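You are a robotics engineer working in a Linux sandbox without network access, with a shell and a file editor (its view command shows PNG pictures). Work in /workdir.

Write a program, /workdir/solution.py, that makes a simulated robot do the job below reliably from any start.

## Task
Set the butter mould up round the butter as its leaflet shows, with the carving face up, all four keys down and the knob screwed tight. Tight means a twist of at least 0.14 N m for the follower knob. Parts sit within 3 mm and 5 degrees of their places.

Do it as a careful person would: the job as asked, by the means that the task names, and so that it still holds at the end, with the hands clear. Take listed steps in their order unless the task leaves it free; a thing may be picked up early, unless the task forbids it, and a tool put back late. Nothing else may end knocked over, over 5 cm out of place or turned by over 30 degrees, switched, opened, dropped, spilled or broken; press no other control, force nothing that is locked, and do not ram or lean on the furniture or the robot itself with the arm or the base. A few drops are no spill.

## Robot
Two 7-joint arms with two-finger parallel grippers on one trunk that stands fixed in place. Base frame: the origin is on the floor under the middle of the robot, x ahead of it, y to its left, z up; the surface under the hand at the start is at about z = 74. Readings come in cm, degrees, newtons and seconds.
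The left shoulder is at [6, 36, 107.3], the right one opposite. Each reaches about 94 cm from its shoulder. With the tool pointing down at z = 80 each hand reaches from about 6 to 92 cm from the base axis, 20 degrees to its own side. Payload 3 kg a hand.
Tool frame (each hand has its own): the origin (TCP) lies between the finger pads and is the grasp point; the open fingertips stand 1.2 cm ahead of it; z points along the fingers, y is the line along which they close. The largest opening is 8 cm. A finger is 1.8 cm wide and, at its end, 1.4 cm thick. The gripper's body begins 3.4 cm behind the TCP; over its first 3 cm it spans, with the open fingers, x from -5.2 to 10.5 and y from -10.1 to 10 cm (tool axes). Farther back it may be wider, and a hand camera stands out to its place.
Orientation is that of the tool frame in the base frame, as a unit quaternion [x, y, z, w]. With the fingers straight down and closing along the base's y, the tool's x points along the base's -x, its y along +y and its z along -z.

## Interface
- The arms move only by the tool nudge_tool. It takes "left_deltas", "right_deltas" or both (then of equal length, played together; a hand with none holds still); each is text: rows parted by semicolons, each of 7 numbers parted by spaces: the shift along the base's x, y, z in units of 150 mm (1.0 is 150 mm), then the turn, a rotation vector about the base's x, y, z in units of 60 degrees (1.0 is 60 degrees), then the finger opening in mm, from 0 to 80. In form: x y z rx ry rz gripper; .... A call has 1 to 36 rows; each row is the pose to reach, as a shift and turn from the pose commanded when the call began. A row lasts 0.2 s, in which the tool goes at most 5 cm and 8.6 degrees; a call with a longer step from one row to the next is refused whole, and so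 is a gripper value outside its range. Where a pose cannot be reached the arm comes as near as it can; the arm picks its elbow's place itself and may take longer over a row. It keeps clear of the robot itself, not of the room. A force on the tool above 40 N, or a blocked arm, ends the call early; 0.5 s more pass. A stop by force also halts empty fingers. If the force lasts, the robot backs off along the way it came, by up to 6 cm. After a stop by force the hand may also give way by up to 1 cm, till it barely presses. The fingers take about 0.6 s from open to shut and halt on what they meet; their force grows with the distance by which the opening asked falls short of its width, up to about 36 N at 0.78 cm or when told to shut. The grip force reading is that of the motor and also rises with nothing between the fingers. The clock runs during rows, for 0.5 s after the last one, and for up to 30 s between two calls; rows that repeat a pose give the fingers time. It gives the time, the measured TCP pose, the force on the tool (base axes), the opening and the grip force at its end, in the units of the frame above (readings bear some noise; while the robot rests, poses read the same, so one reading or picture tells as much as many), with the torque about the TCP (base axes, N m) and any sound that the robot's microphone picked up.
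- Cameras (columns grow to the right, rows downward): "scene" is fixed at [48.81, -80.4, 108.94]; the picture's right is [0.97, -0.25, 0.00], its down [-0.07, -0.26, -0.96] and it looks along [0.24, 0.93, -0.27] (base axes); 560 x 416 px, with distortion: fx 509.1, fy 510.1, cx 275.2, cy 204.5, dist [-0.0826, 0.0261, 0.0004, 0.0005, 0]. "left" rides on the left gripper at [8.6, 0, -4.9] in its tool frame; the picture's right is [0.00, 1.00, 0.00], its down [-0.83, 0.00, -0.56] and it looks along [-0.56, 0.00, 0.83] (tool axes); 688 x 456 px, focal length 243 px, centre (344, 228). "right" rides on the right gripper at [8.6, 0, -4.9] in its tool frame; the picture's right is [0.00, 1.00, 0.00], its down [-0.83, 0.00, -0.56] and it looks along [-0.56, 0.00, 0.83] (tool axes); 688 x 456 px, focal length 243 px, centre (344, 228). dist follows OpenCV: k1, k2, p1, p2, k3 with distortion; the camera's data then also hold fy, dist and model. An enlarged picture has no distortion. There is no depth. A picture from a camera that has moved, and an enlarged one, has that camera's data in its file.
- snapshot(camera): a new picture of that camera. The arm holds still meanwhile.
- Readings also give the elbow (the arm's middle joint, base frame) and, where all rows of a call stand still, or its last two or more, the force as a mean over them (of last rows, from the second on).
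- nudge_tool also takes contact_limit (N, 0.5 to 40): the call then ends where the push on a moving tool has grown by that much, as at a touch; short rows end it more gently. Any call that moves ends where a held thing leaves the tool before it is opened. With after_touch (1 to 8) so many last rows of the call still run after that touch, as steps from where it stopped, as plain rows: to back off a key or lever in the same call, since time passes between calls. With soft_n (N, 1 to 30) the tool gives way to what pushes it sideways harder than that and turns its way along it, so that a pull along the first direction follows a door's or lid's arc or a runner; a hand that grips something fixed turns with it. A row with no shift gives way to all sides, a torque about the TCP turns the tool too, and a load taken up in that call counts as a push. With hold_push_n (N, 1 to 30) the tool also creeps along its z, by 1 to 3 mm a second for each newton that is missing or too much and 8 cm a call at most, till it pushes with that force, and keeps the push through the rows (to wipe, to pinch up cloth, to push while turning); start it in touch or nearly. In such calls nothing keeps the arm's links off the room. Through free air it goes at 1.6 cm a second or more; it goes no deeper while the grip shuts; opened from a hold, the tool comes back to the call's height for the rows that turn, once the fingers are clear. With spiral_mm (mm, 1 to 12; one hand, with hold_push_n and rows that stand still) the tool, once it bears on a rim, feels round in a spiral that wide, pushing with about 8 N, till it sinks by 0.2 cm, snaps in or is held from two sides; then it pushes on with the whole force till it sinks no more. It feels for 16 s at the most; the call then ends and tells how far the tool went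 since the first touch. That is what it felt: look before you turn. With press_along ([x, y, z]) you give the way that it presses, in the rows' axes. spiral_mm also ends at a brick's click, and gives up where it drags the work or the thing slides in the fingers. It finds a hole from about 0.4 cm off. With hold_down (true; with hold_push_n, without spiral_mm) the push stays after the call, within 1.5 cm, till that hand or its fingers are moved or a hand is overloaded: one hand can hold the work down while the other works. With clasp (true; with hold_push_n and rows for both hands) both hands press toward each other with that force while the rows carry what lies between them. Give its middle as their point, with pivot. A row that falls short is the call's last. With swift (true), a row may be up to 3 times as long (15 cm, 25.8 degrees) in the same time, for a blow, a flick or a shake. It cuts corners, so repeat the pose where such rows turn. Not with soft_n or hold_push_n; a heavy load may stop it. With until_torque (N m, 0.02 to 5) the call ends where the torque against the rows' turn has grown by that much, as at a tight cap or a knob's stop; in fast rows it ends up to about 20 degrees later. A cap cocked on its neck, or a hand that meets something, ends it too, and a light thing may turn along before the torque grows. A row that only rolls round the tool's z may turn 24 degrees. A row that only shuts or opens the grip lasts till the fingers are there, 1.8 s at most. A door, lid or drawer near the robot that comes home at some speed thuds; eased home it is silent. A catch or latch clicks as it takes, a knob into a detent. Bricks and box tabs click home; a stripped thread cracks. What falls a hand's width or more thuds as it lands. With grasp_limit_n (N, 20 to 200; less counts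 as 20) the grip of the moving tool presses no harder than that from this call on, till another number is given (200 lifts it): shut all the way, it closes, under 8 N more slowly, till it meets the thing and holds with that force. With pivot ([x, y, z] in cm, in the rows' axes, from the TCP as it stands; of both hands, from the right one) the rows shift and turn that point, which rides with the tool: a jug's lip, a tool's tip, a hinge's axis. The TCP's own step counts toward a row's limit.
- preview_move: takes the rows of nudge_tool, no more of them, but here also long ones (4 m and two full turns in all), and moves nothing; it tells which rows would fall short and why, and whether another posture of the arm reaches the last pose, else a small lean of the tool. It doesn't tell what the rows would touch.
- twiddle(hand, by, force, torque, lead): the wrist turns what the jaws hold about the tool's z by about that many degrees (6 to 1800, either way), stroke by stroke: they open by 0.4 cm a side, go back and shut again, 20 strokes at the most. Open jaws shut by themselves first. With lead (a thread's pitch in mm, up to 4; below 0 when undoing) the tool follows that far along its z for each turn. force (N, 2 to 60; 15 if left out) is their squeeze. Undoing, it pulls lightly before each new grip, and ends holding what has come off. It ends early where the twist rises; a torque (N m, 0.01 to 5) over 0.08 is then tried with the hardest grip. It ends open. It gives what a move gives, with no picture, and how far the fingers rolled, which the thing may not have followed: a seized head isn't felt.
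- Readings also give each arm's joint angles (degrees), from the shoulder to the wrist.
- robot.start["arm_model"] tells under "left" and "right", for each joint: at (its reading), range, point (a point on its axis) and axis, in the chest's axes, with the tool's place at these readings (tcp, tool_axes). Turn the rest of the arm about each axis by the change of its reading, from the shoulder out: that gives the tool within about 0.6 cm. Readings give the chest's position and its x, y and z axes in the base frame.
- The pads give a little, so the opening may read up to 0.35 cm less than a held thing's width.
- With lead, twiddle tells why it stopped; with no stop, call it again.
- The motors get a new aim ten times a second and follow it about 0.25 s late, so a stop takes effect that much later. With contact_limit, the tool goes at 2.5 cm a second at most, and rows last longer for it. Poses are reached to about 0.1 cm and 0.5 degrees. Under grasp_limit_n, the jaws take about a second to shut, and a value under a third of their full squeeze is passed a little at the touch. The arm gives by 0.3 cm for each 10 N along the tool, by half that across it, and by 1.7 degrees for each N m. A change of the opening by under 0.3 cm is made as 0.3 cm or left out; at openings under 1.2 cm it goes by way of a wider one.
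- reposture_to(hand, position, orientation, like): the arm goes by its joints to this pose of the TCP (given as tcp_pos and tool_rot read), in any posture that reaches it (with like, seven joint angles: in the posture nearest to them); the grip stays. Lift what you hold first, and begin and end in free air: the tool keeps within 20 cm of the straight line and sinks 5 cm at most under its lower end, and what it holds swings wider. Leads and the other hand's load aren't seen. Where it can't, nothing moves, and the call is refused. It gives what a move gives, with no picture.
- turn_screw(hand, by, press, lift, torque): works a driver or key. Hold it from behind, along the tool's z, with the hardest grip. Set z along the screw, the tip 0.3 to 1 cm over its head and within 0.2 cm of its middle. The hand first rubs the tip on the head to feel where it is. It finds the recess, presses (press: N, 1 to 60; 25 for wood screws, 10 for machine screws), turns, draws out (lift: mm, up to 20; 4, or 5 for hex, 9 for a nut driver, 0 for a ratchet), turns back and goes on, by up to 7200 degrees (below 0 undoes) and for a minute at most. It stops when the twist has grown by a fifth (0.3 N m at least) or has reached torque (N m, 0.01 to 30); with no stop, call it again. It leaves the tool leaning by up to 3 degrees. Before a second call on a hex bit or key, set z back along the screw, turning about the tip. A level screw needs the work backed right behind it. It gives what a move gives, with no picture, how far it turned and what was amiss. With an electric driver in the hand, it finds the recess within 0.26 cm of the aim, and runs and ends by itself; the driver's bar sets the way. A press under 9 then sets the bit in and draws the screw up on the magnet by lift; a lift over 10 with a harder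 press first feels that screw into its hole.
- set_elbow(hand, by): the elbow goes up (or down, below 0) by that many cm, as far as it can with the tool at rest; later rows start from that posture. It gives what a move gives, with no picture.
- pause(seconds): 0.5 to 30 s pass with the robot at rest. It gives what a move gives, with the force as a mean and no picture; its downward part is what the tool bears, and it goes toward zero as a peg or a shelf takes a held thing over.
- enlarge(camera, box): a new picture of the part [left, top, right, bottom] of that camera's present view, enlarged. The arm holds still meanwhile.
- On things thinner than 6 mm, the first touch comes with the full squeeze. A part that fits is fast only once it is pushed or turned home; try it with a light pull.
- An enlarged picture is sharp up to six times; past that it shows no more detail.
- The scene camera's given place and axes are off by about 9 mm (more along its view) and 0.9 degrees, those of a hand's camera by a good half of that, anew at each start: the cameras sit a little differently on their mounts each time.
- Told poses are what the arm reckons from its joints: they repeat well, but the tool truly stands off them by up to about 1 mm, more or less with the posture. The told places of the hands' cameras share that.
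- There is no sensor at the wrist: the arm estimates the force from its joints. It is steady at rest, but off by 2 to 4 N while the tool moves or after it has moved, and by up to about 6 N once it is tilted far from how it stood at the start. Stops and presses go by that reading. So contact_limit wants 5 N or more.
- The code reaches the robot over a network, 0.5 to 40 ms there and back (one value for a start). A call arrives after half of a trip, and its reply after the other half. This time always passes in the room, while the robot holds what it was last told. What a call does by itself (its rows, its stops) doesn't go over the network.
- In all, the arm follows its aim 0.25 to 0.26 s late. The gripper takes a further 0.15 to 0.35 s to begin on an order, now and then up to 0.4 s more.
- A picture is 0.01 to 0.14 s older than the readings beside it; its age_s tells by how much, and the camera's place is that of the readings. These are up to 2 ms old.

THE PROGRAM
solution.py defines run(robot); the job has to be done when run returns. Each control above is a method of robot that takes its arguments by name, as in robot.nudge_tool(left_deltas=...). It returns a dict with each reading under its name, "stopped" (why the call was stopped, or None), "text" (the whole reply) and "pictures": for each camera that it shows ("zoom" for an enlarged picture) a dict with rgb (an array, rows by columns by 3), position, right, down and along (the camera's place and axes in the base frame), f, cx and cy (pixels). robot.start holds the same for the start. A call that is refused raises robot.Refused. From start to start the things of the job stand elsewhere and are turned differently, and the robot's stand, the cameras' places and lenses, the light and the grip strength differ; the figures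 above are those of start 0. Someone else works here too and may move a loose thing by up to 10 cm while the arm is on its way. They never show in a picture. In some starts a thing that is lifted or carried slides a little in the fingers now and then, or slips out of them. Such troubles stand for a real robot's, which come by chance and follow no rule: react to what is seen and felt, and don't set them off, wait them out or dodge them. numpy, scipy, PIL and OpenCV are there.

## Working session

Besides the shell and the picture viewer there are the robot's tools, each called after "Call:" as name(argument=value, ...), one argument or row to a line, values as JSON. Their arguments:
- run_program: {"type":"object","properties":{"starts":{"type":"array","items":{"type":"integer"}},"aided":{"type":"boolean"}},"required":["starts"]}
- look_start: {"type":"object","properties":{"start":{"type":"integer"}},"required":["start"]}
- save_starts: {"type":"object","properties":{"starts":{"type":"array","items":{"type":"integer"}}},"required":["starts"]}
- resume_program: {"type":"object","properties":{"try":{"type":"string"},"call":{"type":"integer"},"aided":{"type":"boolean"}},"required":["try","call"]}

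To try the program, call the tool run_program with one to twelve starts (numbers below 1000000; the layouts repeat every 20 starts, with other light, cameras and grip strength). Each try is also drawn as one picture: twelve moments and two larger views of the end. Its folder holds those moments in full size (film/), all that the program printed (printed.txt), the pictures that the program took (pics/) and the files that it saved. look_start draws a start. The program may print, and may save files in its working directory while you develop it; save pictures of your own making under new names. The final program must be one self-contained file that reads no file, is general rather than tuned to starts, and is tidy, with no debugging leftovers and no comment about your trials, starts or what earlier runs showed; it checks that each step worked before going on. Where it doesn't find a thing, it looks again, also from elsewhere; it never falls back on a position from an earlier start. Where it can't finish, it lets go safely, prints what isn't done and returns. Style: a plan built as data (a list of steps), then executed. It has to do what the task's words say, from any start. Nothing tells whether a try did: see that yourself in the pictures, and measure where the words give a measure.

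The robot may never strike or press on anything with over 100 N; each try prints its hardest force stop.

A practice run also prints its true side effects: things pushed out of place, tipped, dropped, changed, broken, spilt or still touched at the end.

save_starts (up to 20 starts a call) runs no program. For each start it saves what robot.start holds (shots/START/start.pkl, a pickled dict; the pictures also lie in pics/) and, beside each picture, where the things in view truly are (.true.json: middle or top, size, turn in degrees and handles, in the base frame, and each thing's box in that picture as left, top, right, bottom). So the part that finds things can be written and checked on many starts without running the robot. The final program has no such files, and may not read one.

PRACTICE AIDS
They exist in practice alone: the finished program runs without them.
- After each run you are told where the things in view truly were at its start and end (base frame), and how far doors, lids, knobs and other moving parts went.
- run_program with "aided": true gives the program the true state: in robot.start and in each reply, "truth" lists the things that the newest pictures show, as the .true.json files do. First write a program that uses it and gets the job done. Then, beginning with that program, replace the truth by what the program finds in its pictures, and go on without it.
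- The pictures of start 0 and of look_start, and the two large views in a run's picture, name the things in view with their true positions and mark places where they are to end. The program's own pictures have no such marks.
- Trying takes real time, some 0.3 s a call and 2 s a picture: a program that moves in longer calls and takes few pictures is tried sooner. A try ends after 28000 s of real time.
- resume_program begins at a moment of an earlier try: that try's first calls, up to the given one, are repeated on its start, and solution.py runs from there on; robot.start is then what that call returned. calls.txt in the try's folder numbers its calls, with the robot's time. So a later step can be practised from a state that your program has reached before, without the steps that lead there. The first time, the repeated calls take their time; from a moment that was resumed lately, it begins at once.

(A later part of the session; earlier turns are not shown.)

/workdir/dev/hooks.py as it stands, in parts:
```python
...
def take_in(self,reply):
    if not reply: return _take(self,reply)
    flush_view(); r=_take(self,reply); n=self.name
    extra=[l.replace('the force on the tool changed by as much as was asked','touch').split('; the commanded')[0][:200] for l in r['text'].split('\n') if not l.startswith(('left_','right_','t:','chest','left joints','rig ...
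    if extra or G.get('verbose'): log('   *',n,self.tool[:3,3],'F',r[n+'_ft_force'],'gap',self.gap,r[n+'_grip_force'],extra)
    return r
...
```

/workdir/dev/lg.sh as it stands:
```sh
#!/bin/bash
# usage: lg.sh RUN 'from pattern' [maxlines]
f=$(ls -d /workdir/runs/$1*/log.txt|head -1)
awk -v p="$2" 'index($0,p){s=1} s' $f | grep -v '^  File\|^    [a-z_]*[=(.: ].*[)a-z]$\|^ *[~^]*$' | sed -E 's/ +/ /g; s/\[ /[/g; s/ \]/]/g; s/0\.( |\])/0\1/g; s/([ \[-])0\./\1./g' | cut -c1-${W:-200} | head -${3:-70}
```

```bash
cd /workdir; W=200 dev/lg.sh 019_start52 'fit_part side 1' 32; echo ------; grep -n -E "\* |!!" runs/019_start54/log.txt | cut -c1-220
```

```text
 > fit_part side 1 call 153 t 289.5
 choose_pick side@[88.62 29.22 77.96]/-85/t0 [left,G(p[-.16 0 6.49] z[.17 0 -.98] y[0 1. 0] w1.4 r-8 o3.8999999999999946)] J[71.05 10.62 54.81 -86.71] 
 confirm v53 True side@[88.63 29.22 77.97]/-85/t0 step[.01 -.04 0 .05 0 .22] rac 67/70 sid 99/130 key 55/63 key 54/61 key 55/62 key 54/60 true[-.13 -.02 .03] 
 confirm v54 True side@[88.61 29.23 77.96]/-85/t0 step[-.03 .04 .02 -.06 .12 -.17] rac 50/61 sid 85/130 key 57/60 key 58/63 key 59/63 key 59/63 true[-.11 -.03 .04] 
 grip left .00 gap 1.50 N 19.8 
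 !! measure_hold the side has slipped out
 > recover call 162 t 305.0
 grip left 2.56 gap 2.58 N .1 
 > inspect call 165 t 312.3
 examine [v56,v57] sole@[65.27 .87 75.37]/8/t0 sol 307/357 end 269/332 end 276/349 pla 98/110 but 132/150 sid 221/255 true[-.17 .03 .03] (6s)
 misfit [v56,v57] .04 [.03 0 .02 .12 -.24 -.16] end 267/333 true[-.17 .02 0] 
 misfit [v56,v57] .07 [-.05 .05 .04 .08 .22 .13] end 310/362 true[-.16 -.03 -.01] 
 misfit [v56,v57] .08 [.08 .02 .01 -.31 -.22 .08] pla 99/110 true[-.25 0 .06] 
 misfit [v56,v57] .13 [.1 -.11 -0 -2.06 .18 -.49] but 134/148 true[-.28 .05 .03] 
 misfit [v56,v57] .06 [-.02 .07 -.05 .88 -.04 .26] sid 213/246 true[-.17 -.03 .06] 
 > fit_part side 1 call 169 t 320.9
 examine [v58,v59] side@[88.88 29.37 77.93]/-84/t0 sid 192/309 true[-.18 .03 .07] 
 choose_pick side@[88.88 29.37 77.93]/-84/t0 [left,G(p[-.16 0 6.49] z[.17 0 -.98] y[0 1. 0] w1.4 r-8 o3.8999999999999946)] J[71.17 10.72 54.9 -86.23] 
 confirm v60 True side@[88.86 29.37 77.98]/-84/t1 step[-0 -0 .05 -.06 -.3 -.06] sid 330/436 true[-.16 .03 .02] 
 confirm v61 True side@[88.89 29.37 77.97]/-85/t1 step[.03 -.01 -.01 -.06 -.02 -.08] sid 322/437 true[-.19 .03 .03] 
 grip left .00 gap 1.50 N 20.0 
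 measure_hold v62 tcp[-.25 -.01 6.39] lean[.18 .08 -.98] sid 111/121 true[.13 .11 .01] 
 measure_hold v63 tcp[-.18 -.01 6.39] lean[.18 .07 -.98] sid 108/121 true[-.29 .32 .03] 
 confirm v63 True sole@[65.24 .86 75.41]/8/t0 step[-.04 -.01 .03 .17 -.02 -.07] sol 36/39 end 136/152 end 122/154 pla 48/54 but 62/70 sid 76/87 true[-.14 .04 -.01] 
 measure off[.02 4.78 7.96 .07 .1 .02] F[.2 1.4 -.2] ae[.07 -.07 .02] 
 measure_hold v64 tcp[-.14 -.01 6.39] lean[.18 .07 -.98] sid 103/120 true[-.2 .27 .08] 
 confirm v64 True sole@[65.2 .85 75.42]/8/t0 step[-.04 -.01 .01 .05 -.01 -.16] sol 32/34 end 95/99 end 39/67 pla 25/27 but 53/61 sid 48/54 true[-.1 .05 -.02] 
 measure off[-.04 4.73 .99 -.26 -.26 .22] F[-1.2 1.6 -2.6] ae[-.04 -.06 .02] 
 measure_hold v65 tcp[-.14 -.02 6.4] lean[.18 .07 -.98] sid 108/120 true[-.22 .29 .07] 
 confirm v65 True sole@[65.21 .85 75.4]/8/t0 step[.01 -0 -.02 -.02 .01 0] sol 30/34 end 95/98 end 27/48 pla 24/26 but 49/60 sid 49/54 true[-.11 .05 -0] 
 measure off[-.03 4.22 .12 .04 .18 .27] F[.5 1.6 -.1] ae[.01 0 .03] 
 measure_hold v66 tcp[-.08 -.01 6.4] lean[.18 .07 -.98] sid 98/104 true[-.19 .29 .08] 
------
15:     * right [64.36  1.79 77.83] F [-1.0, -0.5, 1.4] gap 4.99 0.1 ['stops so far: 1, the hardest at 40 N', 'stopped in row 28 (right hand): the force on the tool passed its limit at 40 N (the readings are from after t
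16:     * right [64.38  1.8  91.85] F [-2.5, -0.5, 0.6] gap 4.99 0.1 ['stops so far: 1, the hardest at 40 N']
19:     * right [ 53.02 -40.   104.82] F [0.0, 0.7, 0.2] gap 4.99 0.1 ['stops so far: 1, the hardest at 40 N']
20:     * right [ 51.99 -43.93 106.05] F [-0.5, 0.0, -0.9] gap 4.99 0.0 ['stops so far: 1, the hardest at 40 N']
21:     * left [69.55 34.13 93.9 ] F [0.2, -1.1, 1.2] gap 4.2 0.0 ['stops so far: 1, the hardest at 40 N']
22:     * left [71.28 33.15 92.79] F [1.0, -0.9, 0.6] gap 4.2 0.1 ['stops so far: 1, the hardest at 40 N']
24:     * left [71.4  33.26 85.86] F [-0.8, -2.0, -0.1] gap 4.2 0.0 ['stops so far: 1, the hardest at 40 N']
26:     * left [71.24 33.16 81.32] F [-0.6, -1.4, 1.5] gap 4.2 0.1 ['stops so far: 1, the hardest at 40 N']
27:     * left [71.24 33.16 81.32] F [-0.8, -1.2, 1.5] gap 1.78 26.1 ['stops so far: 1, the hardest at 40 N']
29:     * left [71.27 33.18 83.36] F [-0.1, -0.5, 1.0] gap 1.78 26.2 ['stops so far: 1, the hardest at 40 N']
30:     * left [71.32 33.14 89.33] F [1.0, -1.9, -0.3] gap 1.78 26.5 ['stops so far: 1, the hardest at 40 N']
32:     * left [67.31 -3.81 92.52] F [-0.5, -0.5, -0.2] gap 1.78 26.1 ['stops so far: 1, the hardest at 40 N']
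33:     * left [66.93 -7.39 92.51] F [0.3, -1.3, 0.1] gap 1.78 25.7 ['stops so far: 1, the hardest at 40 N']
34:     * left [66.94 -7.36 86.33] F [0.2, -1.3, -0.4] gap 1.78 26.5 ['stops so far: 1, the hardest at 40 N']
38:     * left [67.01 -7.34 83.8 ] F [0.5, -0.3, 0.4] gap 1.78 25.8 ['stops so far: 1, the hardest at 40 N']
42:     * left [66.98 -7.48 82.34] F [0.5, -0.6, 1.4] gap 1.78 25.4 ['stops so far: 1, the hardest at 40 N']
46:     * left [66.97 -7.44 82.24] F [0.4, -0.7, 1.1] gap 2.69 0.0 ['stops so far: 1, the hardest at 40 N']
48:     * left [66.97 -7.44 84.84] F [0.3, -0.3, 0.9] gap 2.69 0.0 ['stops so far: 1, the hardest at 40 N']
49:     * left [67.   -7.45 88.69] F [-0.1, -2.0, -0.6] gap 2.69 0.0 ['stops so far: 1, the hardest at 40 N']
54:     * left [70.9  35.08 92.58] F [-0.3, -1.7, 0.0] gap 4.18 0.0 ['stops so far: 1, the hardest at 40 N']
55:     * left [71.21 39.19 93.01] F [-1.4, -2.5, 0.9] gap 4.18 0.1 ['stops so far: 1, the hardest at 40 N']
57:     * left [71.32 39.27 85.7 ] F [0.4, -0.9, 0.9] gap 4.18 0.2 ['stops so far: 1, the hardest at 40 N']
59:     * left [71.18 39.19 81.41] F [1.2, 0.1, 0.6] gap 4.18 0.1 ['stops so far: 1, the hardest at 40 N']
60:     * left [71.17 39.2  81.42] F [1.3, 0.3, 0.7] gap 1.78 25.9 ['stops so far: 1, the hardest at 40 N']
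62:     * left [71.16 39.17 83.38] F [0.6, 0.2, -1.4] gap 1.78 26.0 ['stops so far: 1, the hardest at 40 N']
63:     * left [71.17 39.26 89.45] F [1.2, -0.3, 0.0] gap 1.78 26.0 ['stops so far: 1, the hardest at 40 N']
65:     * left [66.49 11.   92.47] F [0.3, 0.2, 0.8] gap 1.78 25.7 ['stops so far: 1, the hardest at 40 N']
66:     * left [66.    8.39 92.46] F [0.8, 0.5, -1.0] gap 1.78 25.8 ['stops so far: 1, the hardest at 40 N']
67:     * left [66.    8.32 86.21] F [0.4, -0.7, -0.6] gap 1.78 26.3 ['stops so far: 1, the hardest at 40 N']
71:     * left [65.97  8.33 83.87] F [0.1, -0.9, 0.3] gap 1.78 25.9 ['stops so far: 1, the hardest at 40 N']
75:     * left [65.98  8.35 82.35] F [0.3, 0.2, 2.7] gap 1.78 25.9 ['stops so far: 1, the hardest at 40 N']
79:     * left [66.    8.37 82.28] F [0.4, -1.6, 1.0] gap 2.69 0.0 ['stops so far: 1, the hardest at 40 N']
81:     * left [65.95  8.4  84.77] F [0.3, -0.8, 0.2] gap 2.69 0.0 ['stops so far: 1, the hardest at 40 N']
82:     * left [65.96  8.42 88.74] F [-0.1, -1.3, 0.3] gap 2.69 0.0 ['stops so far: 1, the hardest at 40 N']
86:     * left [ 51.95  43.98 106.03] F [0.4, -0.1, 1.2] gap 2.69 0.0 ['stops so far: 1, the hardest at 40 N']
87:     * right [ 76.42 -30.53  92.58] F [0.7, -0.5, 0.3] gap 7.99 0.0 ['stops so far: 1, the hardest at 40 N']
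88:     * right [ 78.57 -32.38  92.61] F [-2.2, -1.3, -0.5] gap 7.99 0.1 ['stops so far: 1, the hardest at 40 N']
91:     * right [ 78.58 -32.35  88.35] F [-0.8, -1.0, 0.2] gap 6.6 0.1 ['stops so far: 1, the hardest at 40 N']
93:     * right [ 78.56 -32.42  81.48] F [-1.2, 1.1, 1.2] gap 6.6 0.0 ['stops so far: 1, the hardest at 40 N']
95:     * right [ 78.57 -32.42  76.98] F [0.2, 0.0, 2.6] gap 6.6 0.1 ['stops so far: 1, the hardest at 40 N']
96:     * right [ 78.58 -32.42  76.99] F [0.3, 0.1, 2.4] gap 5.81 25.6 ['stops so far: 1, the hardest at 40 N']
98:     * right [ 78.64 -32.44  79.02] F [-0.8, 0.3, -1.6] gap 5.81 25.4 ['stops so far: 1, the hardest at 40 N']
99:     * right [ 78.58 -32.46  84.96] F [-0.6, -0.7, -0.5] gap 5.81 26.1 ['stops so far: 1, the hardest at 40 N']
101:     * right [66.48 -1.51 87.77] F [-0.7, -1.2, -0.6] gap 5.81 25.7 ['stops so far: 1, the hardest at 40 N']
102:     * right [66.42 -1.45 87.25] F [-0.3, -0.7, 0.9] gap 5.81 26.0 ['stops so far: 1, the hardest at 40 N']
106:     * right [66.55 -1.56 85.44] F [1.0, 0.4, 0.6] gap 5.81 26.4 ['stops so far: 1, the hardest at 40 N']
110:     * right [66.47 -1.53 79.04] F [-1.4, -0.6, -0.6] gap 5.81 25.9 ['stops so far: 1, the hardest at 40 N']
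113:     * right [66.52 -1.51 78.32] F [-1.9, -0.9, 1.7] gap 5.81 26.4 ['stops so far: 1, the hardest at 40 N']
116:     * right [66.56 -1.54 78.18] F [-1.1, -1.1, 0.1] gap 6.7 0.0 ['stops so far: 1, the hardest at 40 N']
118:     * right [66.45 -1.59 80.69] F [1.1, -0.2, -0.9] gap 6.7 0.1 ['stops so far: 1, the hardest at 40 N']
119:     * right [66.45 -1.54 84.72] F [0.4, 0.2, 0.4] gap 6.7 0.0 ['stops so far: 1, the hardest at 40 N']
123:     * right [ 84.72 -32.64  93.75] F [-0.6, 1.0, -1.1] gap 7.99 0.0 ['stops so far: 1, the hardest at 40 N']
124:     * right [ 82.57 -34.43  93.8 ] F [-1.4, 0.1, 1.8] gap 7.99 0.0 ['stops so far: 1, the hardest at 40 N']
127:     * right [ 88.36 -30.6   89.3 ] F [-0.2, 1.5, 0.2] gap 7.99 0.1 ['stops so far: 1, the hardest at 40 N']
129:     * right [ 88.32 -30.54  82.3 ] F [1.7, -1.4, 1.4] gap 7.99 0.2 ['stops so far: 1, the hardest at 40 N']
131:     * right [ 89.52 -31.55  78.05] F [-0.1, -0.8, 0.5] gap 7.99 0.1 ['stops so far: 1, the hardest at 40 N']
132:     * right [ 89.52 -31.54  78.12] F [0.0, -0.8, 0.6] gap 5.23 3.1 ['stops so far: 1, the hardest at 40 N']
134:     * right [ 89.52 -31.54  78.12] F [0.4, -0.6, 0.3] gap 5.62 0.0 ['stops so far: 1, the hardest at 40 N']
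136:     * right [ 89.51 -31.55  78.11] F [0.2, -0.9, 0.5] gap 5.18 4.2 ['stops so far: 1, the hardest at 40 N']
138:     * right [ 89.49 -31.5   80.02] F [-0.5, -0.5, -1.6] gap 5.18 3.8 ['stops so far: 1, the hardest at 40 N']
139:     * right [ 89.49 -31.49  85.99] F [-0.5, 0.5, -2.3] gap 5.18 4.2 ['stops so far: 1, the hardest at 40 N']
141:     * right [66.48 -0.81 90.41] F [-1.4, 0.4, -3.0] gap 5.18 4.4 ['stops so far: 1, the hardest at 40 N']
142:     * right [66.48 -0.72 88.11] F [0.3, 0.1, -1.0] gap 5.18 4.5 ['stops so far: 1, the hardest at 40 N']
146:     * right [66.44 -0.74 81.62] F [-1.5, 0.5, -1.7] gap 5.18 3.5 ['stops so far: 1, the hardest at 40 N']
149:     * right [66.49 -0.78 80.68] F [-0.5, -0.1, -1.9] gap 5.18 3.7 ['stops so far: 1, the hardest at 40 N']
152:     * right [66.45 -0.77 80.65] F [-0.7, -0.1, -0.1] gap 6.29 0.0 ['stops so far: 1, the hardest at 40 N']
154:     * right [66.5  -1.63 82.97] F [-1.1, -0.9, -1.8] gap 6.29 0.1 ['stops so far: 1, the hardest at 40 N']
155:     * right [66.48 -1.7  86.91] F [0.3, 0.1, -1.1] gap 6.29 0.1 ['stops so far: 1, the hardest at 40 N']
160:     * right [ 51.98 -44.01 106.06] F [1.0, -0.8, 0.6] gap 6.29 0.1 ['stops so far: 1, the hardest at 40 N']
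161:     * left [83.39 30.42 92.84] F [-0.9, -0.2, -0.6] gap 3.79 0.1 ['stops so far: 1, the hardest at 40 N']
163:     * left [83.38 30.42 85.88] F [-0.1, -1.4, 1.1] gap 3.79 0.1 ['stops so far: 1, the hardest at 40 N']
165:     * left [83.34 30.39 81.23] F [-0.3, -0.5, -0.1] gap 3.79 0.2 ['stops so far: 1, the hardest at 40 N']
166:     * left [83.33 30.39 81.24] F [-0.2, -0.6, 0.9] gap 1.39 25.9 ['stops so far: 1, the hardest at 40 N']
168:     * left [83.3  30.41 83.24] F [0.3, -0.4, -1.8] gap 1.39 26.0 ['stops so far: 1, the hardest at 40 N']
169:     * left [83.29 30.37 89.22] F [-0.2, -0.6, -2.2] gap 1.39 26.0 ['stops so far: 1, the hardest at 40 N']
171:     * left [75.04  1.06 92.5 ] F [0.3, -0.5, -0.5] gap 1.39 26.0 ['stops so far: 1, the hardest at 40 N']
172:     * left [74.99  0.99 91.23] F [-0.7, 1.0, 0.8] gap 1.39 25.3 ['stops so far: 1, the hardest at 40 N']
176:     * left [74.92  1.15 84.37] F [-0.6, 0.4, -0.9] gap 1.39 26.0 ['stops so far: 1, the hardest at 40 N']
180:     * left [74.35  0.94 83.42] F [0.3, 0.0, -1.4] gap 1.39 26.3 ['stops so far: 1, the hardest at 40 N']
184:     * left [70.06  0.83 83.35] F [2.2, -0.5, -0.6] gap 1.39 26.6 ['stops so far: 1, the hardest at 40 N']
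188:     * left [70.1   0.81 83.33] F [-0.1, 0.2, 1.5] gap 2.28 0.0 ['stops so far: 1, the hardest at 40 N']
190:     * left [70.07  0.79 85.84] F [0.0, -0.4, 1.3] gap 2.28 0.0 ['stops so far: 1, the hardest at 40 N']
191:     * left [70.01  0.75 89.86] F [0.5, -0.5, 1.3] gap 2.28 0.1 ['stops so far: 1, the hardest at 40 N']
196:     * left [87.78 30.58 92.69] F [0.0, -1.2, 0.4] gap 3.98 0.1 ['stops so far: 1, the hardest at 40 N']
198:     * left [87.82 30.42 85.7 ] F [-0.1, -0.6, 1.4] gap 3.98 0.0 ['stops so far: 1, the hardest at 40 N']
200:     * left [88.67 30.49 81.25] F [0.2, -0.8, 0.8] gap 3.98 0.1 ['stops so far: 1, the hardest at 40 N']
201:     * left [88.61 30.45 81.31] F [-1.8, -0.5, 2.1] gap 1.51 25.9 ['stops so far: 1, the hardest at 40 N']
203:     * left [88.68 30.46 83.23] F [0.2, -0.2, 0.4] gap 1.37 26.2 ['stops so far: 1, the hardest at 40 N']
204:     * left [88.65 30.45 89.26] F [0.8, 0.5, 0.1] gap 1.37 25.8 ['stops so far: 1, the hardest at 40 N']
206:     * left [57.97  0.25 92.62] F [1.1, -0.4, -1.3] gap 1.37 25.9 ['stops so far: 1, the hardest at 40 N']
207:     * left [57.93  0.13 91.39] F [0.2, -0.2, -0.2] gap 1.37 25.9 ['stops so far: 1, the hardest at 40 N']
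211:     * left [57.9   0.11 84.46] F [0.5, 0.4, -0.6] gap 1.37 26.0 ['stops so far: 1, the hardest at 40 N']
215:     * left [58.52  0.2  83.51] F [-0.8, -0.6, 0.1] gap 1.37 25.6 ['stops so far: 1, the hardest at 40 N']
219:     * left [62.75  0.39 83.54] F [0.3, -0.3, -1.2] gap 1.37 25.9 ['stops so far: 1, the hardest at 40 N']
223:     * left [62.76  0.33 83.53] F [0.1, -0.3, 0.2] gap 2.28 0.1 ['stops so far: 1, the hardest at 40 N']
225:     * left [62.77  0.34 86.04] F [0.2, -1.1, 0.2] gap 2.28 0.1 ['stops so far: 1, the hardest at 40 N']
226:     * left [62.82  0.36 90.06] F [1.3, -0.5, -0.1] gap 2.28 0.1 ['stops so far: 1, the hardest at 40 N']
231:     * left [71.95 21.02 91.35] F [0.1, -0.6, 0.6] gap 4.68 0.0 ['stops so far: 1, the hardest at 40 N']
233:     * left [72.39 21.11 84.25] F [1.1, -0.7, 1.0] gap 4.68 0.0 ['stops so far: 1, the hardest at 40 N']
235:     * left [72.43 20.86 79.86] F [0.5, -0.8, 1.0] gap 4.68 0.0 ['stops so far: 1, the hardest at 40 N']
236:     * left [72.43 20.87 79.87] F [0.2, -0.6, 0.7] gap 2.16 26.2 ['stops so far: 1, the hardest at 40 N']
238:     * left [72.41 20.79 81.91] F [-0.1, 0.4, 0.6] gap 2.16 25.7 ['stops so far: 1, the hardest at 40 N']
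239:     * left [72.38 20.8  87.83] F [0.4, -1.1, 1.6] gap 2.16 26.6 ['stops so far: 1, the hardest at 40 N']
241:     * left [71.98 -7.05 91.5 ] F [0.4, -1.5, -0.5] gap 2.16 25.7 ['stops so far: 1, the hardest at 40 N']
242:     * left [71.98 -7.03 90.73] F [0.5, -2.3, 1.1] gap 2.16 25.7 ['stops so far: 1, the hardest at 40 N']
246:     * left [71.88 -7.09 87.95] F [-0.1, -0.5, 1.1] gap 2.16 25.9 ['stops so far: 1, the hardest at 40 N']
250:     * left [71.89 -7.11 84.67] F [0.4, -1.0, 4.1] gap 2.16 25.8 ['stops so far: 1, the hardest at 40 N']
254:     * left [71.81 -7.08 84.56] F [0.9, -0.9, 2.4] gap 3.12 0.0 ['stops so far: 1, the hardest at 40 N']
256:     * left [71.72 -7.03 86.97] F [0.9, -1.8, 0.0] gap 3.14 0.1 ['stops so far: 1, the hardest at 40 N']
257:     * left [71.72 -7.03 90.97] F [0.4, -1.0, 0.5] gap 3.14 0.0 ['stops so far: 1, the hardest at 40 N']
258:     * left [71.85 -7.11 91.16] F [0.5, 0.4, -1.1] gap 3.14 0.1 ['stops so far: 1, the hardest at 40 N']
263:     * left [72.32 26.73 91.33] F [0.3, 0.2, 0.1] gap 4.66 0.2 ['stops so far: 1, the hardest at 40 N']
265:     * left [72.36 26.78 84.31] F [-1.1, -0.1, -0.1] gap 4.66 0.0 ['stops so far: 1, the hardest at 40 N']
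267:     * left [72.35 26.74 79.78] F [0.4, -0.9, 0.2] gap 4.66 0.0 ['stops so far: 1, the hardest at 40 N']
268:     * left [72.35 26.75 79.78] F [0.6, -0.8, 0.3] gap 2.14 26.2 ['stops so far: 1, the hardest at 40 N']
270:     * left [72.32 26.76 81.78] F [0.0, -0.6, 1.4] gap 2.14 25.6 ['stops so far: 1, the hardest at 40 N']
271:     * left [72.3  26.73 87.8 ] F [0.7, -0.8, 1.5] gap 2.14 26.2 ['stops so far: 1, the hardest at 40 N']
273:     * left [63.06 -4.64 92.29] F [0.6, 0.7, 0.9] gap 2.14 25.9 ['stops so far: 1, the hardest at 40 N']
274:     * left [62.2  -7.65 92.27] F [0.2, 0.0, 0.8] gap 2.14 25.6 ['stops so far: 1, the hardest at 40 N']
275:     * left [62.24 -7.63 90.72] F [-0.6, 0.1, 0.9] gap 2.14 25.6 ['stops so far: 1, the hardest at 40 N']
279:     * left [62.06 -7.73 87.84] F [0.0, -0.9, 1.2] gap 2.14 26.0 ['stops so far: 1, the hardest at 40 N']
283:     * left [62.08 -7.7  84.6 ] F [0.5, -0.1, 3.8] gap 2.14 26.0 ['stops so far: 1, the hardest at 40 N']
287:     * left [62.08 -7.71 84.46] F [0.1, 0.7, 2.8] gap 3.14 0.2 ['stops so far: 1, the hardest at 40 N']
289:     * left [62.13 -7.71 86.91] F [0.5, -0.9, -0.2] gap 3.14 0.1 ['stops so far: 1, the hardest at 40 N']
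290:     * left [62.12 -7.68 90.88] F [0.5, -1.4, 1.2] gap 3.14 0.1 ['stops so far: 1, the hardest at 40 N']
291:     * left [62.21 -7.76 91.08] F [0.0, 0.1, 1.1] gap 3.14 0.0 ['stops so far: 1, the hardest at 40 N']
296:     * left [76.06 18.39 91.3 ] F [1.3, -0.3, 0.2] gap 4.63 0.1 ['stops so far: 1, the hardest at 40 N']
297:     * left [77.41 20.87 91.32] F [0.3, -0.9, 0.9] gap 4.63 0.1 ['stops so far: 1, the hardest at 40 N']
299:     * left [77.42 20.79 84.35] F [-0.1, 0.2, 0.0] gap 4.63 0.1 ['stops so far: 1, the hardest at 40 N']
301:     * left [77.38 20.82 79.86] F [0.7, -1.7, 1.0] gap 4.63 0.0 ['stops so far: 1, the hardest at 40 N']
302:     * left [77.36 20.82 79.81] F [0.5, -1.7, 1.0] gap 2.14 25.7 ['stops so far: 1, the hardest at 40 N']
304:     * left [77.43 20.81 81.79] F [-0.9, -1.4, 0.2] gap 2.14 26.1 ['stops so far: 1, the hardest at 40 N']
305:     * left [77.38 20.83 87.79] F [1.6, -1.1, -0.2] gap 2.14 26.1 ['stops so far: 1, the hardest at 40 N']
307:     * left [70.91  8.7  92.22] F [0.2, -1.1, 1.2] gap 2.14 26.0 ['stops so far: 1, the hardest at 40 N']
308:     * left [70.9   8.63 90.66] F [0.2, -0.3, 1.1] gap 2.14 25.7 ['stops so far: 1, the hardest at 40 N']
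312:     * left [70.88  8.67 87.85] F [0.0, -1.0, 0.2] gap 2.14 25.7 ['stops so far: 1, the hardest at 40 N']
316:     * left [70.78  8.61 84.64] F [1.4, 0.2, 1.8] gap 2.14 26.0 ['stops so far: 1, the hardest at 40 N']
320:     * left [70.69  8.64 84.49] F [1.1, 0.1, 2.5] gap 3.14 0.0 ['stops so far: 1, the hardest at 40 N']
322:     * left [70.71  8.67 86.83] F [0.4, -1.3, 0.7] gap 3.14 0.1 ['stops so far: 1, the hardest at 40 N']
323:     * left [70.7   8.63 90.93] F [0.4, -0.9, 0.8] gap 3.14 0.0 ['stops so far: 1, the hardest at 40 N']
328:     * left [77.36 26.8  91.33] F [0.2, -0.2, 0.9] gap 4.63 0.0 ['stops so far: 1, the hardest at 40 N']
330:     * left [77.39 26.79 84.22] F [0.4, -0.1, 2.3] gap 4.63 0.1 ['stops so far: 1, the hardest at 40 N']
332:     * left [77.21 26.77 79.88] F [0.2, -0.9, 0.8] gap 4.63 0.0 ['stops so far: 1, the hardest at 40 N']
333:     * left [77.22 26.79 79.87] F [0.2, -0.7, 0.7] gap 2.14 26.2 ['stops so far: 1, the hardest at 40 N']
335:     * left [77.18 26.83 81.8 ] F [0.0, -0.4, 1.2] gap 2.14 25.9 ['stops so far: 1, the hardest at 40 N']
336:     * left [77.17 26.79 87.84] F [1.7, -0.5, 0.8] gap 2.14 25.6 ['stops so far: 1, the hardest at 40 N']
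338:     * left [62.62  9.68 92.26] F [-0.3, 0.0, 1.1] gap 2.14 26.1 ['stops so far: 1, the hardest at 40 N']
339:     * left [61.29  8.17 92.25] F [1.4, 0.4, 1.2] gap 2.14 26.3 ['stops so far: 1, the hardest at 40 N']
340:     * left [61.26  8.16 90.64] F [0.0, -0.9, 0.7] gap 2.14 26.2 ['stops so far: 1, the hardest at 40 N']
344:     * left [61.15  8.06 87.98] F [-0.7, -0.7, 0.5] gap 2.14 26.3 ['stops so far: 1, the hardest at 40 N']
348:     * left [61.22  8.11 84.66] F [-0.6, -0.3, 4.4] gap 2.14 25.8 ['stops so far: 1, the hardest at 40 N']
352:     * left [61.21  8.09 84.47] F [1.3, -0.7, 2.0] gap 3.14 0.1 ['stops so far: 1, the hardest at 40 N']
354:     * left [61.18  8.11 86.98] F [0.4, -1.3, 0.0] gap 3.14 0.0 ['stops so far: 1, the hardest at 40 N']
355:     * left [61.22  8.1  90.96] F [0.9, 0.2, -0.4] gap 3.14 0.0 ['stops so far: 1, the hardest at 40 N']
356:     * left [61.24  8.09 91.19] F [-0.9, -0.4, 0.2] gap 3.14 0.1 ['stops so far: 1, the hardest at 40 N']
360:     * left [ 52.03  43.99 106.03] F [1.5, -1.1, 1.7] gap 3.14 0.1 ['stops so far: 1, the hardest at 40 N']
361:     * right [ 63.25 -26.47  93.95] F [-0.7, -0.3, -0.2] gap 7.97 0.1 ['stops so far: 1, the hardest at 40 N']
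362:     * right [ 65.66 -27.98  93.8 ] F [-1.0, 0.9, -0.3] gap 7.97 0.0 ['stops so far: 1, the hardest at 40 N']
365:     * right [ 65.21 -26.    89.82] F [-1.9, -1.3, 1.0] gap 4.58 0.0 ['stops so far: 1, the hardest at 40 N']
367:     * right [ 65.37 -26.    82.95] F [-0.7, 0.6, 0.3] gap 4.58 0.0 ['stops so far: 1, the hardest at 40 N']
369:     * right [ 65.25 -26.02  78.35] F [-1.3, -0.9, 1.1] gap 4.58 0.1 ['stops so far: 1, the hardest at 40 N']
370:     * right [ 65.25 -26.03  78.33] F [-1.4, -1.0, 1.2] gap 2.16 25.7 ['stops so far: 1, the hardest at 40 N']
372:     * right [ 65.28 -26.05  80.37] F [-0.5, -0.8, -1.4] gap 2.16 25.4 ['stops so far: 1, the hardest at 40 N']
373:     * right [ 65.24 -26.01  86.3 ] F [-0.3, -0.4, -0.9] gap 2.16 25.9 ['stops so far: 1, the hardest at 40 N']
375:     * right [66.4   0.54 89.85] F [0.1, -1.9, -1.5] gap 2.16 26.2 ['stops so far: 1, the hardest at 40 N']
376:     * right [66.37  0.58 88.87] F [-0.9, -1.7, -0.4] gap 2.16 25.7 ['stops so far: 1, the hardest at 40 N']
380:     * right [66.34  0.57 86.68] F [-0.3, -0.6, -0.2] gap 2.16 26.5 ['stops so far: 1, the hardest at 40 N']
384:     * right [66.44  0.58 84.96] F [-0.7, -1.4, 3.0] gap 2.16 25.9 ['stops so far: 1, the hardest at 40 N']
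388:     * right [66.38  0.57 86.36] F [-0.8, 0.5, -1.2] gap 2.16 26.1 ['stops so far: 1, the hardest at 40 N']
392:     * right [66.41  0.49 85.  ] F [0.0, -0.5, 1.7] gap 2.16 26.1 ['stops so far: 1, the hardest at 40 N']
396:     * right [66.41  0.57 84.86] F [0.6, -0.5, -0.3] gap 3.17 0.0 ['stops so far: 1, the hardest at 40 N']
398:     * right [66.38  0.6  87.34] F [-0.7, -1.3, -0.8] gap 3.17 0.0 ['stops so far: 1, the hardest at 40 N']
399:     * right [66.41  0.57 91.39] F [-0.6, -0.6, -1.4] gap 3.17 0.0 ['stops so far: 1, the hardest at 40 N']
403:     * right [ 51.94 -43.98 106.01] F [0.1, -1.6, 1.2] gap 3.17 0.0 ['stops so far: 1, the hardest at 40 N']
404:     * left [59.43 20.73 88.61] F [0.3, -0.4, 1.2] gap 7.97 0.0 ['stops so far: 1, the hardest at 40 N']
405:     * left [59.53 20.75 88.52] F [0.3, -0.5, 1.3] gap 7.97 0.1 ['stops so far: 1, the hardest at 40 N']
406:     * left [58.91 20.63 88.64] F [0.7, -0.5, 1.5] gap 7.97 0.1 ['stops so far: 1, the hardest at 40 N']
407:     * left [58.94 20.6  88.56] F [0.8, -0.9, 1.5] gap 7.97 0.0 ['stops so far: 1, the hardest at 40 N']
410:     * left [59.16 20.94 89.42] F [0.8, -1.1, -0.7] gap 4.78 0.0 ['stops so far: 1, the hardest at 40 N']
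412:     * left [59.15 20.96 82.46] F [0.1, 0.5, 0.1] gap 4.78 0.1 ['stops so far: 1, the hardest at 40 N']
414:     * left [59.12 21.   77.97] F [1.1, -0.9, 0.9] gap 4.78 0.0 ['stops so far: 1, the hardest at 40 N']
415:     * left [59.1  21.01 77.92] F [0.8, -0.9, 0.9] gap 2.33 25.9 ['stops so far: 1, the hardest at 40 N']
417:     * left [59.09 20.97 79.97] F [-0.7, -1.5, 0.2] gap 2.33 26.0 ['stops so far: 1, the hardest at 40 N']
418:     * left [59.02 21.   85.95] F [0.8, -0.4, -0.3] gap 2.33 25.8 ['stops so far: 1, the hardest at 40 N']
421:      * left [58.25  6.92 99.73] F [-0.6, -1.1, 0.7] gap 2.33 25.4 ['stops so far: 1, the hardest at 40 N']
422:      * left [ 58.03   2.77 100.97] F [0.2, -0.9, 0.9] gap 2.33 25.8 ['stops so far: 1, the hardest at 40 N']
423:      * right [ 57.88  -9.93 116.05] F [-1.6, 2.3, 2.1] gap 5.35 0.0 ['stops so far: 1, the hardest at 40 N']
424:      * right [ 57.9   -9.96 101.05] F [-3.9, 1.4, 2.6] gap 5.35 0.1 ['stops so far: 1, the hardest at 40 N']
426:      * right [ 57.96  -4.44 100.98] F [-3.7, 2.5, 2.1] gap 5.35 0.0 ['stops so far: 1, the hardest at 40 N']
428:      * right [ 57.99  -0.1  100.95] F [-2.4, 1.0, 2.4] gap 5.35 0.0 ['stops so far: 1, the hardest at 40 N']
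429:      * right [ 57.99  -0.11 100.96] F [-2.7, 0.9, 1.5] gap 3.43 26.2 ['stops so far: 1, the hardest at 40 N']
431:      * left [ 58.06   2.73 100.95] F [-0.9, -0.8, 0.8] gap 3.43 0.1 ['stops so far: 1, the hardest at 40 N']
433:      * left [ 58.05   6.72 100.96] F [-0.1, -1.5, 1.7] gap 3.43 0.2 ['stops so far: 1, the hardest at 40 N']
434:      * left [ 58.04  16.71 100.95] F [-0.9, -1.0, 2.2] gap 3.43 0.1 ['stops so far: 1, the hardest at 40 N']
435:      * left [ 51.98  43.99 113.11] F [0.9, 0.1, 0.7] gap 3.43 0.0 ['stops so far: 1, the hardest at 40 N']
436:      * left [ 52.05  43.99 105.98] F [0.3, -0.4, 0.7] gap 3.43 0.0 ['stops so far: 1, the hardest at 40 N']
438:     * right [66.37  0.43 98.52] F [-0.8, -0.5, -0.7] gap 3.43 26.1 ['stops so far: 1, the hardest at 40 N']
439:     * right [66.43  0.48 91.31] F [0.3, -0.8, -1.7] gap 3.43 26.0 ['stops so far: 1, the hardest at 40 N']
443:     * right [66.36  0.54 89.42] F [-1.1, -1.0, 0.5] gap 3.43 26.0 ['stops so far: 1, the hardest at 40 N']
448:      * right [66.38  0.54 88.61] F [-0.8, -0.1, 1.3] gap 3.43 25.5 ['stops so far: 1, the hardest at 40 N', 'stopped in row 11 (right hand): touch']
449:      * right [66.31  0.44 88.47] F [-0.6, -1.3, -0.4] gap 5.26 0.0 ['stops so far: 1, the hardest at 40 N', 'fingers rolled: 450.0', 'strokes: 4']
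450:      * right [66.4   0.55 88.17] F [-0.9, -0.9, 1.3] gap 5.26 0.0 ['stops so far: 1, the hardest at 40 N']
451:      * right [66.4   0.59 88.03] F [-0.1, 0.5, 0.1] gap 5.23 0.0 ['stops so far: 1, the hardest at 40 N', 'fingers rolled: 450.0', 'strokes: 4']
452:      * right [66.43  0.54 88.14] F [0.4, -0.7, -1.0] gap 5.23 0.2 ['stops so far: 1, the hardest at 40 N']
453:      * right [66.46  0.61 88.03] F [0.8, -1.3, -0.7] gap 5.38 0.1 ['stops so far: 1, the hardest at 40 N', 'fingers rolled: 450.0', 'strokes: 4']
454:      * right [66.41  0.49 88.11] F [1.2, -0.9, -0.8] gap 5.38 0.2 ['stops so far: 1, the hardest at 40 N']
455:      * right [66.27  0.63 88.08] F [-0.7, -2.9, 1.1] gap 5.35 0.1 ['stops so far: 1, the hardest at 40 N', 'fingers rolled: 450.0', 'strokes: 4']
456:      * right [66.46  0.54 88.08] F [-0.9, -1.6, 0.8] gap 5.35 0.0 ['stops so far: 1, the hardest at 40 N']
457:      * right [66.41  0.49 88.04] F [0.3, -2.1, 0.8] gap 5.26 0.1 ['stops so far: 1, the hardest at 40 N', 'fingers rolled: 92.0', 'strokes: 3', 'stopped: the twist at the wrist rose to the torque asked for']
458:     * right [66.41  0.47 88.02] F [0.1, -2.0, 0.6] gap 5.26 0.0 ['stops so far: 1, the hardest at 40 N']
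460:     * right [66.39  0.51 90.53] F [-0.3, -1.1, -1.6] gap 5.26 0.0 ['stops so far: 1, the hardest at 40 N']
461:     * right [66.43  0.48 94.48] F [-0.8, -1.2, -0.1] gap 5.26 0.1 ['stops so far: 1, the hardest at 40 N']
465:     * right [ 51.98 -43.94 106.03] F [0.6, -0.2, -1.1] gap 5.26 0.1 ['stops so far: 1, the hardest at 40 N']
466:     * left [61.67  3.46 99.08] F [0.5, 0.2, 0.7] gap 7.97 0.0 ['stops so far: 1, the hardest at 40 N']
467:     * left [69.17  5.25 98.9 ] F [0.8, -1.3, 2.1] gap 7.97 0.1 ['stops so far: 1, the hardest at 40 N']
480:     * left [69.21  5.26 98.91] F [0.9, -1.1, 2.1] gap 7.97 0.0 ['stops so far: 1, the hardest at 40 N']
482:     * left [ 69.36   5.49 101.93] F [-1.3, -0.6, -0.2] gap 7.97 0.1 ['stops so far: 1, the hardest at 40 N']
483:     * left [ 52.02  44.   106.06] F [-0.2, 0.2, 0.1] gap 7.97 0.1 ['stops so far: 1, the hardest at 40 N']
```

View /workdir/runs/019_start52/film.png

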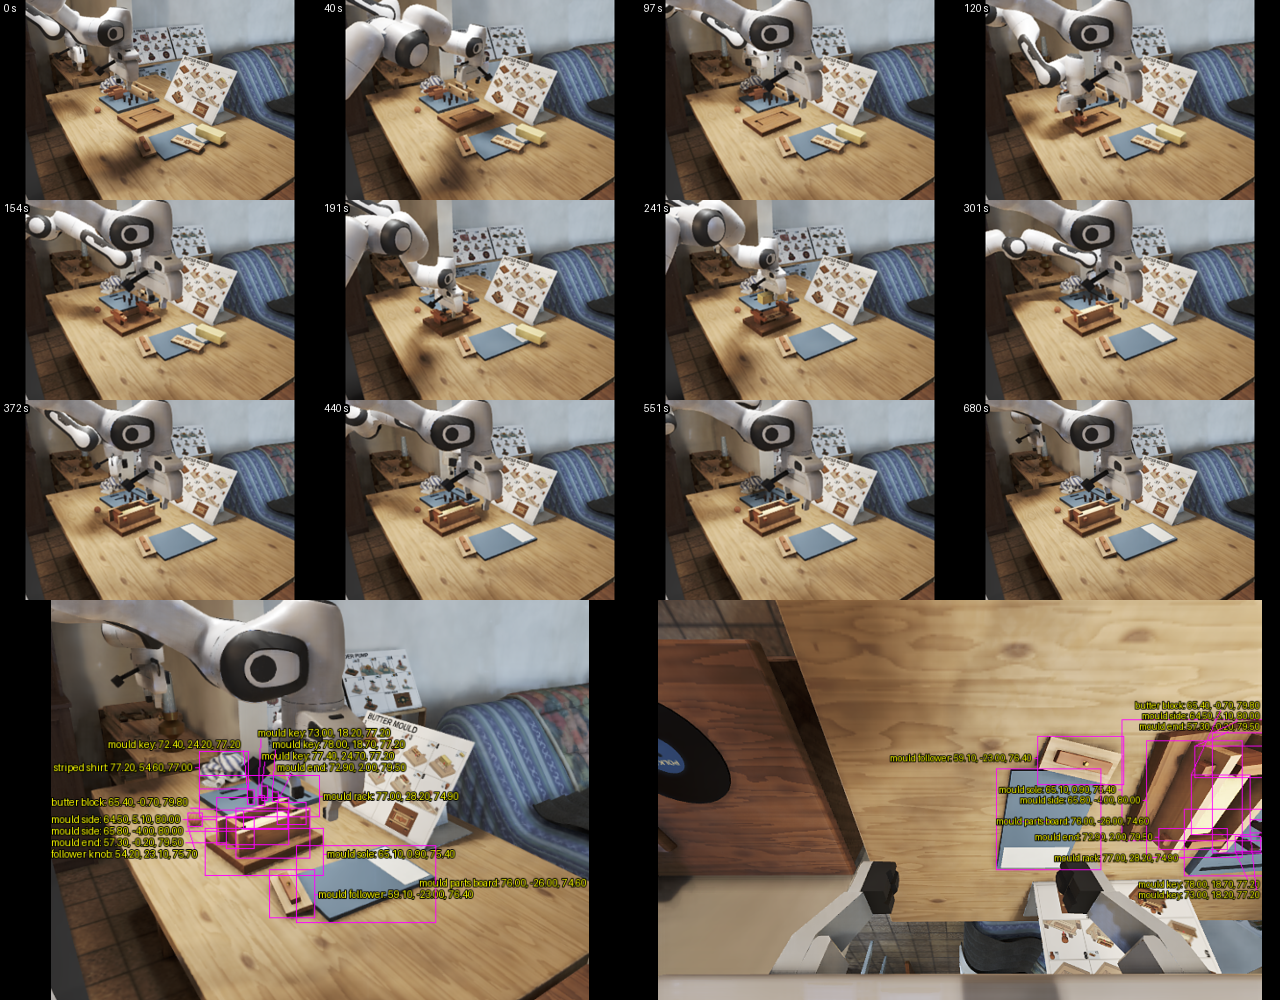

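```bash
cd /workdir; sed -i "s/if not l.startswith(('left_','right_','t:','chest','left joints','right joints'))/if not l.startswith(('left_','right_','t:','chest','left joints','right joints','stops so far','fingers rolled','strokes'))/" dev/hooks.py; W=210 dev/lg.sh 019_start52 'measure_hold v66' 22; echo ----; sed -n 9,18p runs/019_start54/log.txt | cut -c1-330
```

```text
 measure_hold v66 tcp[-.08 -.01 6.4] lean[.18 .07 -.98] sid 98/104 true[-.19 .29 .08] 
 confirm v66 True sole@[65.2 .9 75.4]/8/t0 step[-.01 .05 -0 -.1 -.09 .14] sol 25/36 end 74/92 end 11/11 pla 26/27 but 13/45 sid 6/60 true[-.1 -0 0] 
 measure off[-.01 -.08 .03 .11 .02 -.31] F[-.4 2.5 -.3] ae[.01 .09 -.06] 
 grip left 2.30 gap 2.28 N .1 
 confirm v67 False sole@[65.2 .9 75.4]/8/t0 step[.03 0 .02 .01 .01 .12] sol 42/82 end 93/140 end 61/103 pla 7/13 but 18/65 sid 39/97 true[-.1 -0 0] 
 misfit [v67] .39 [.01 -.04 0 .28 .11 .08] sid 30/97 true[-.2 .56 0] 
 examine None sole@[65.2 .9 75.4]/8/t0 sol 185/246 end 175/265 end 190/277 but 19/80 sid 94/252 true[-.1 -0 0] (5s)
 > relocate sole@[65.2 .9 75.4]/8/t0 call 199 t 375.3
 best_in sole .50 sole@[74.59 2.55 75.42]/98/t0 
 best_in sole .49 sole@[64.46 7.12 75.41]/8/t0 
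 best_in sole .66 sole@[65.18 .89 75.47]/8/t0 (3s)
 examine None sole@[65.18 .89 75.47]/8/t0 sol 165/246 end 179/265 end 184/273 but 19/80 sid 95/252 true[-.08 .01 -.07] (5s)
 best_in sole .49 sole@[55.22 13.5 75.39]/96/t0 
 best_in sole .66 sole@[65.25 .93 75.48]/8/t0 
 examine None sole@[65.25 .93 75.48]/8/t0 sol 221/281 end 168/267 end 151/253 pla 1/1 but 38/109 sid 89/255 true[-.15 -.03 -.08] (5s)
 !! relocate the sole cannot be found
 > recover call 223 t 433.6
 grip left 8.00 gap 7.99 N .0 
 > inspect call 226 t 447.0
 examine None sole@[65.25 .93 75.48]/8/t0 sol 164/246 end 167/265 end 186/274 but 18/80 sid 98/252 true[-.15 -.03 -.08] (5s)
 > relocate sole@[65.25 .93 75.48]/8/t0 call 230 t 454.9
 best_in sole .51 sole@[74.56 2.6 75.42]/98/t0 
----
  best_in follower 0.90 follower@[ 65.3  -26.04  77.01]/170/t0 (6s)
  best_in knob 0.85 knob@[59.1  20.93 76.23]/0/t179 (6s)
  best_in leaflet 0.80 leaflet@[106.55  -0.13  87.36]/-91/t0 (5s)
 > bring_sole_near call 19 t 42.7
  free_slide [-11.78   5.49   0.  ] 
  confirm v8 True sole@[77.21 -4.28 75.46]/92/t0 step[ 0.04  0.02  0.02 -0.    0.06  0.02] sol 220/250 true[-0.11 -0.12 -0.06] 
     * right [64.36  1.79 77.83] F [-1.0, -0.5, 1.4] gap 4.99 0.1 ['stops so far: 1, the hardest at 40 N', 'stopped in row 28 (right hand): the force on the tool passed its limit at 40 N (the readings are from after the stop)']
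     * right [64.38  1.8  91.85] F [-2.5, -0.5, 0.6] gap 4.99 0.1 ['stops so far: 1, the hardest at 40 N']
 > fit_part end 0 call 25 t 87.0
  choose_pick end@[71.25 33.25 78.51]/-89/t0 [left,G(p[0.  0.  6.5] z[ 0.  0. -1.] y[1. 0. 0.] w1.8 r0 o4.2)] J[  56.75    0.16   38.55 -176.57] 
```

```bash
cd /workdir; ls runs/035_start41; cat runs/035_start41/printed.txt | cut -c1-200 | head -30; tail -45 runs/035_start41/solution.py; cat runs/035_start41/*.txt | grep -v '^ ' | wc -l
```

```text
calls.txt
film
film.png
log.txt
printed.txt
solution.py
from collections import Counter
def run(robot):
    f=open('log.txt','w')
    def g(*os,dz=0,**k):
        r=robot.nudge_tool(right_deltas="; ".join("0 0 %f 0 0 0 %.2f"%(dz/15,o*10) for o in os),**k); g.r=r
        return r['right_finger_gap'],r['right_grip_force'],r['t'],r['stopped']
    def mv(dz,o,n=4):
        r=robot.nudge_tool(right_deltas="; ".join("0 0 %f 0 0 0 %.2f"%(dz/15*(i+1)/n,o*10) for i in range(n)))
        p=robot.pause(seconds=3)
        return p['right_finger_gap'],p['right_grip_force'],p['right_ft_force'][2],r['stopped']
    import time
    for i in range(40):
        t=g(8.0,grasp_limit_n=20)[2]
        r=robot.nudge_tool(left_deltas="0 0 %f 0 0 0 80"%(0.15*(-1)**i),right_deltas="0 0 0 0 0 0 51.2")
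        time.sleep(3); p=robot.pause(seconds=1.5)
        print('%.1f:%.2f/%.1f>%.2f/%.1f'%(r['t']-t,r['right_finger_gap'],r['right_grip_force'],p['right_finger_gap'],p['right_grip_force']),end=' ',file=f,flush=True)
        if not 1<p['right_grip_force']<12: break
    g(7)
180
```

```bash
cd /workdir; cat runs/035_start41/log.txt; echo; for i in 032 033 034; do echo; echo == $i; tail -12 runs/${i}_start41/solution.py | cut -c1-170 | tail -8; cat runs/${i}_start41/log.txt | cut -c1-700; done
```

```text
1.3:5.95/0.0>5.14/5.4 1.2:5.98/0.1>5.18/3.8 1.3:5.49/0.1>5.18/4.2 1.2:5.63/0.1>5.18/3.8 1.3:5.49/0.0>5.18/4.1 1.2:5.49/0.0>5.18/3.9 1.3:5.98/0.0>5.18/4.3 1.2:5.63/0.1>5.18/4.1 1.3:5.49/0.0>5.18/3.7 1.2:5.84/0.0>5.18/3.9 1.3:5.98/0.0>5.18/4.3 1.2:5.49/0.1>5.21/3.9 1.3:6.02/0.0>5.21/3.6 1.2:5.49/0.0>5.18/3.8 1.3:5.98/0.0>5.18/4.1 1.2:5.63/0.1>5.18/3.6 1.3:5.49/0.0>5.21/3.6 1.2:5.49/0.0>5.21/3.5 1.3:5.53/0.1>5.08/0.1 

== 032
        return p['right_finger_gap'],p['right_grip_force'],p['right_ft_force'][2],r['stopped']
    for o in (4.9,):
        for i in range(50):
            t=g(7.8)[2]; p=robot.pause(seconds=4); a=g(o)
            print('%.1f/%.2f/%.1f'%(a[2]-p['t'],a[0],a[1]),end=' ',file=f,flush=True)
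            if a[1]>13 or a[1]<1: break
        print(mv(1.5,o),mv(-1.5,o),file=f)
    g(7)
1.1/5.08/8.6 1.7/5.04/10.0 1.4/5.04/10.8 1.5/4.90/12.6 1.3/5.00/7.4 1.4/4.93/0.1 (4.93, 0.1, -0.2, None) (4.93, 0.0, 1.6, None)

== 033
        r=robot.nudge_tool(right_deltas="; ".join("0 0 0 0 %f 0 %.2f"%(d/60*u,o*10) for u in (0.33,0.67,1)))
        return r['right_finger_gap'],r['right_grip_force'],r['t'],r['stopped']
    for i in range(45):
        g(7.5); roll(9,7.5); a=g(5.5); b=g(5.1); c=roll(-9,5.1)
        print('%.1f>%.1f>%.1f%s'%(a[1],b[1],c[1],'*' if c[3] else ''),end=' ',file=f,flush=True)
        if max(a[1],b[1],c[1])>12 or c[1]<1: print(a,b,c,file=f); break
    print(mv(1.5,5.1),mv(-1.5,5.1),file=f)
    g(7)
4.3>0.5>0.0 (5.56, 4.3, 241.7, None) (5.11, 0.5, 243.3, 'stopped in row 1 (right hand): the held thing left the tool; the commanded pose is now the measured one') (5.11, 0.0, 244.5, None)
(5.11, 0.0, 0.4, None) (5.11, 0.0, 1.7, None)

== 034
        t=[x for x in robot.snapshot(camera='right')['truth'] if 'butter block' in x['name']]
        print({k:v for k,v in t[0].items() if k not in('box','name')},file=f)
    print(g(4.83),file=f)
    for i in range(3):
        p=robot.pause(seconds=20); print(p['right_finger_gap'],p['right_grip_force'],file=f)
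    tr(); g(7); robot.pause(seconds=10); tr()
    import cv2
    cv2.imwrite('after.png',robot.snapshot(camera='right')['pictures']['right']['rgb'][...,::-1])
(4.3, 17.8, 240.0, 'stopped in row 1 (right hand): the held thing left the tool; the commanded pose is now the measured one')
4.79 0.0
4.79 0.1
4.79 0.0
{'centre': [80.1, -29.6, 77.4], 'size': [13.0, 5.4, 4.2], 'yaw': -90.0, 'tilt': 0, 'foot_top_z': [75.3, 79.5]}
{'centre': [80.1, -29.6, 77.4], 'size': [13.0, 5.4, 4.2], 'yaw': -90.0, 'tilt': 0, 'foot_top_z': [75.3, 79.5]}
```

```bash
cd /workdir; cat > solution.py <<'E'
def run(robot):
    f=open('log.txt','w')
    print(robot.start['right_tcp_pos'],robot.start['right_tool_rot'],robot.start['right_finger_gap'],file=f)
    def mv(dz,o,n=1,**k):
        r=robot.nudge_tool(right_deltas="; ".join("0 0 %f 0 0 0 %.2f"%(dz/15*(i+1)/n,o*10) for i in range(n)),**k)
        return r
    def s(r): return '%.2f/%.1f/F%.0f%s'%(r['right_finger_gap'],r['right_grip_force'],r['right_ft_force'][2],'*' if r['stopped'] else '')
    up=79.5+1.2+0.3-robot.start['right_tcp_pos'][2]
    for i in range(20):
        mv(0,6.6); mv(up,6.6,2); a=mv(0,5.12)
        out=[s(a)]
        if i<2:
            for k in range(8): out.append(s(mv(-up/8,5.12,2)))
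        else: out.append(s(mv(-up,5.12,12)))
        r=robot.pause(seconds=2); out.append(s(r))
        r2=mv(1.5,5.12,3); out.append('up '+s(r2))
        t=[x for x in robot.snapshot(camera='right')['truth'] if 'butter block' in x['name']] if i<3 else []
        out.append(str([x['centre'] for x in t])); mv(-1.5,5.12,3)
        print(*out,file=f,flush=True)
        if not 1<r['right_grip_force']<12 or r2['stopped']: break
    mv(0,7)
E
```

```text
(no output)
```

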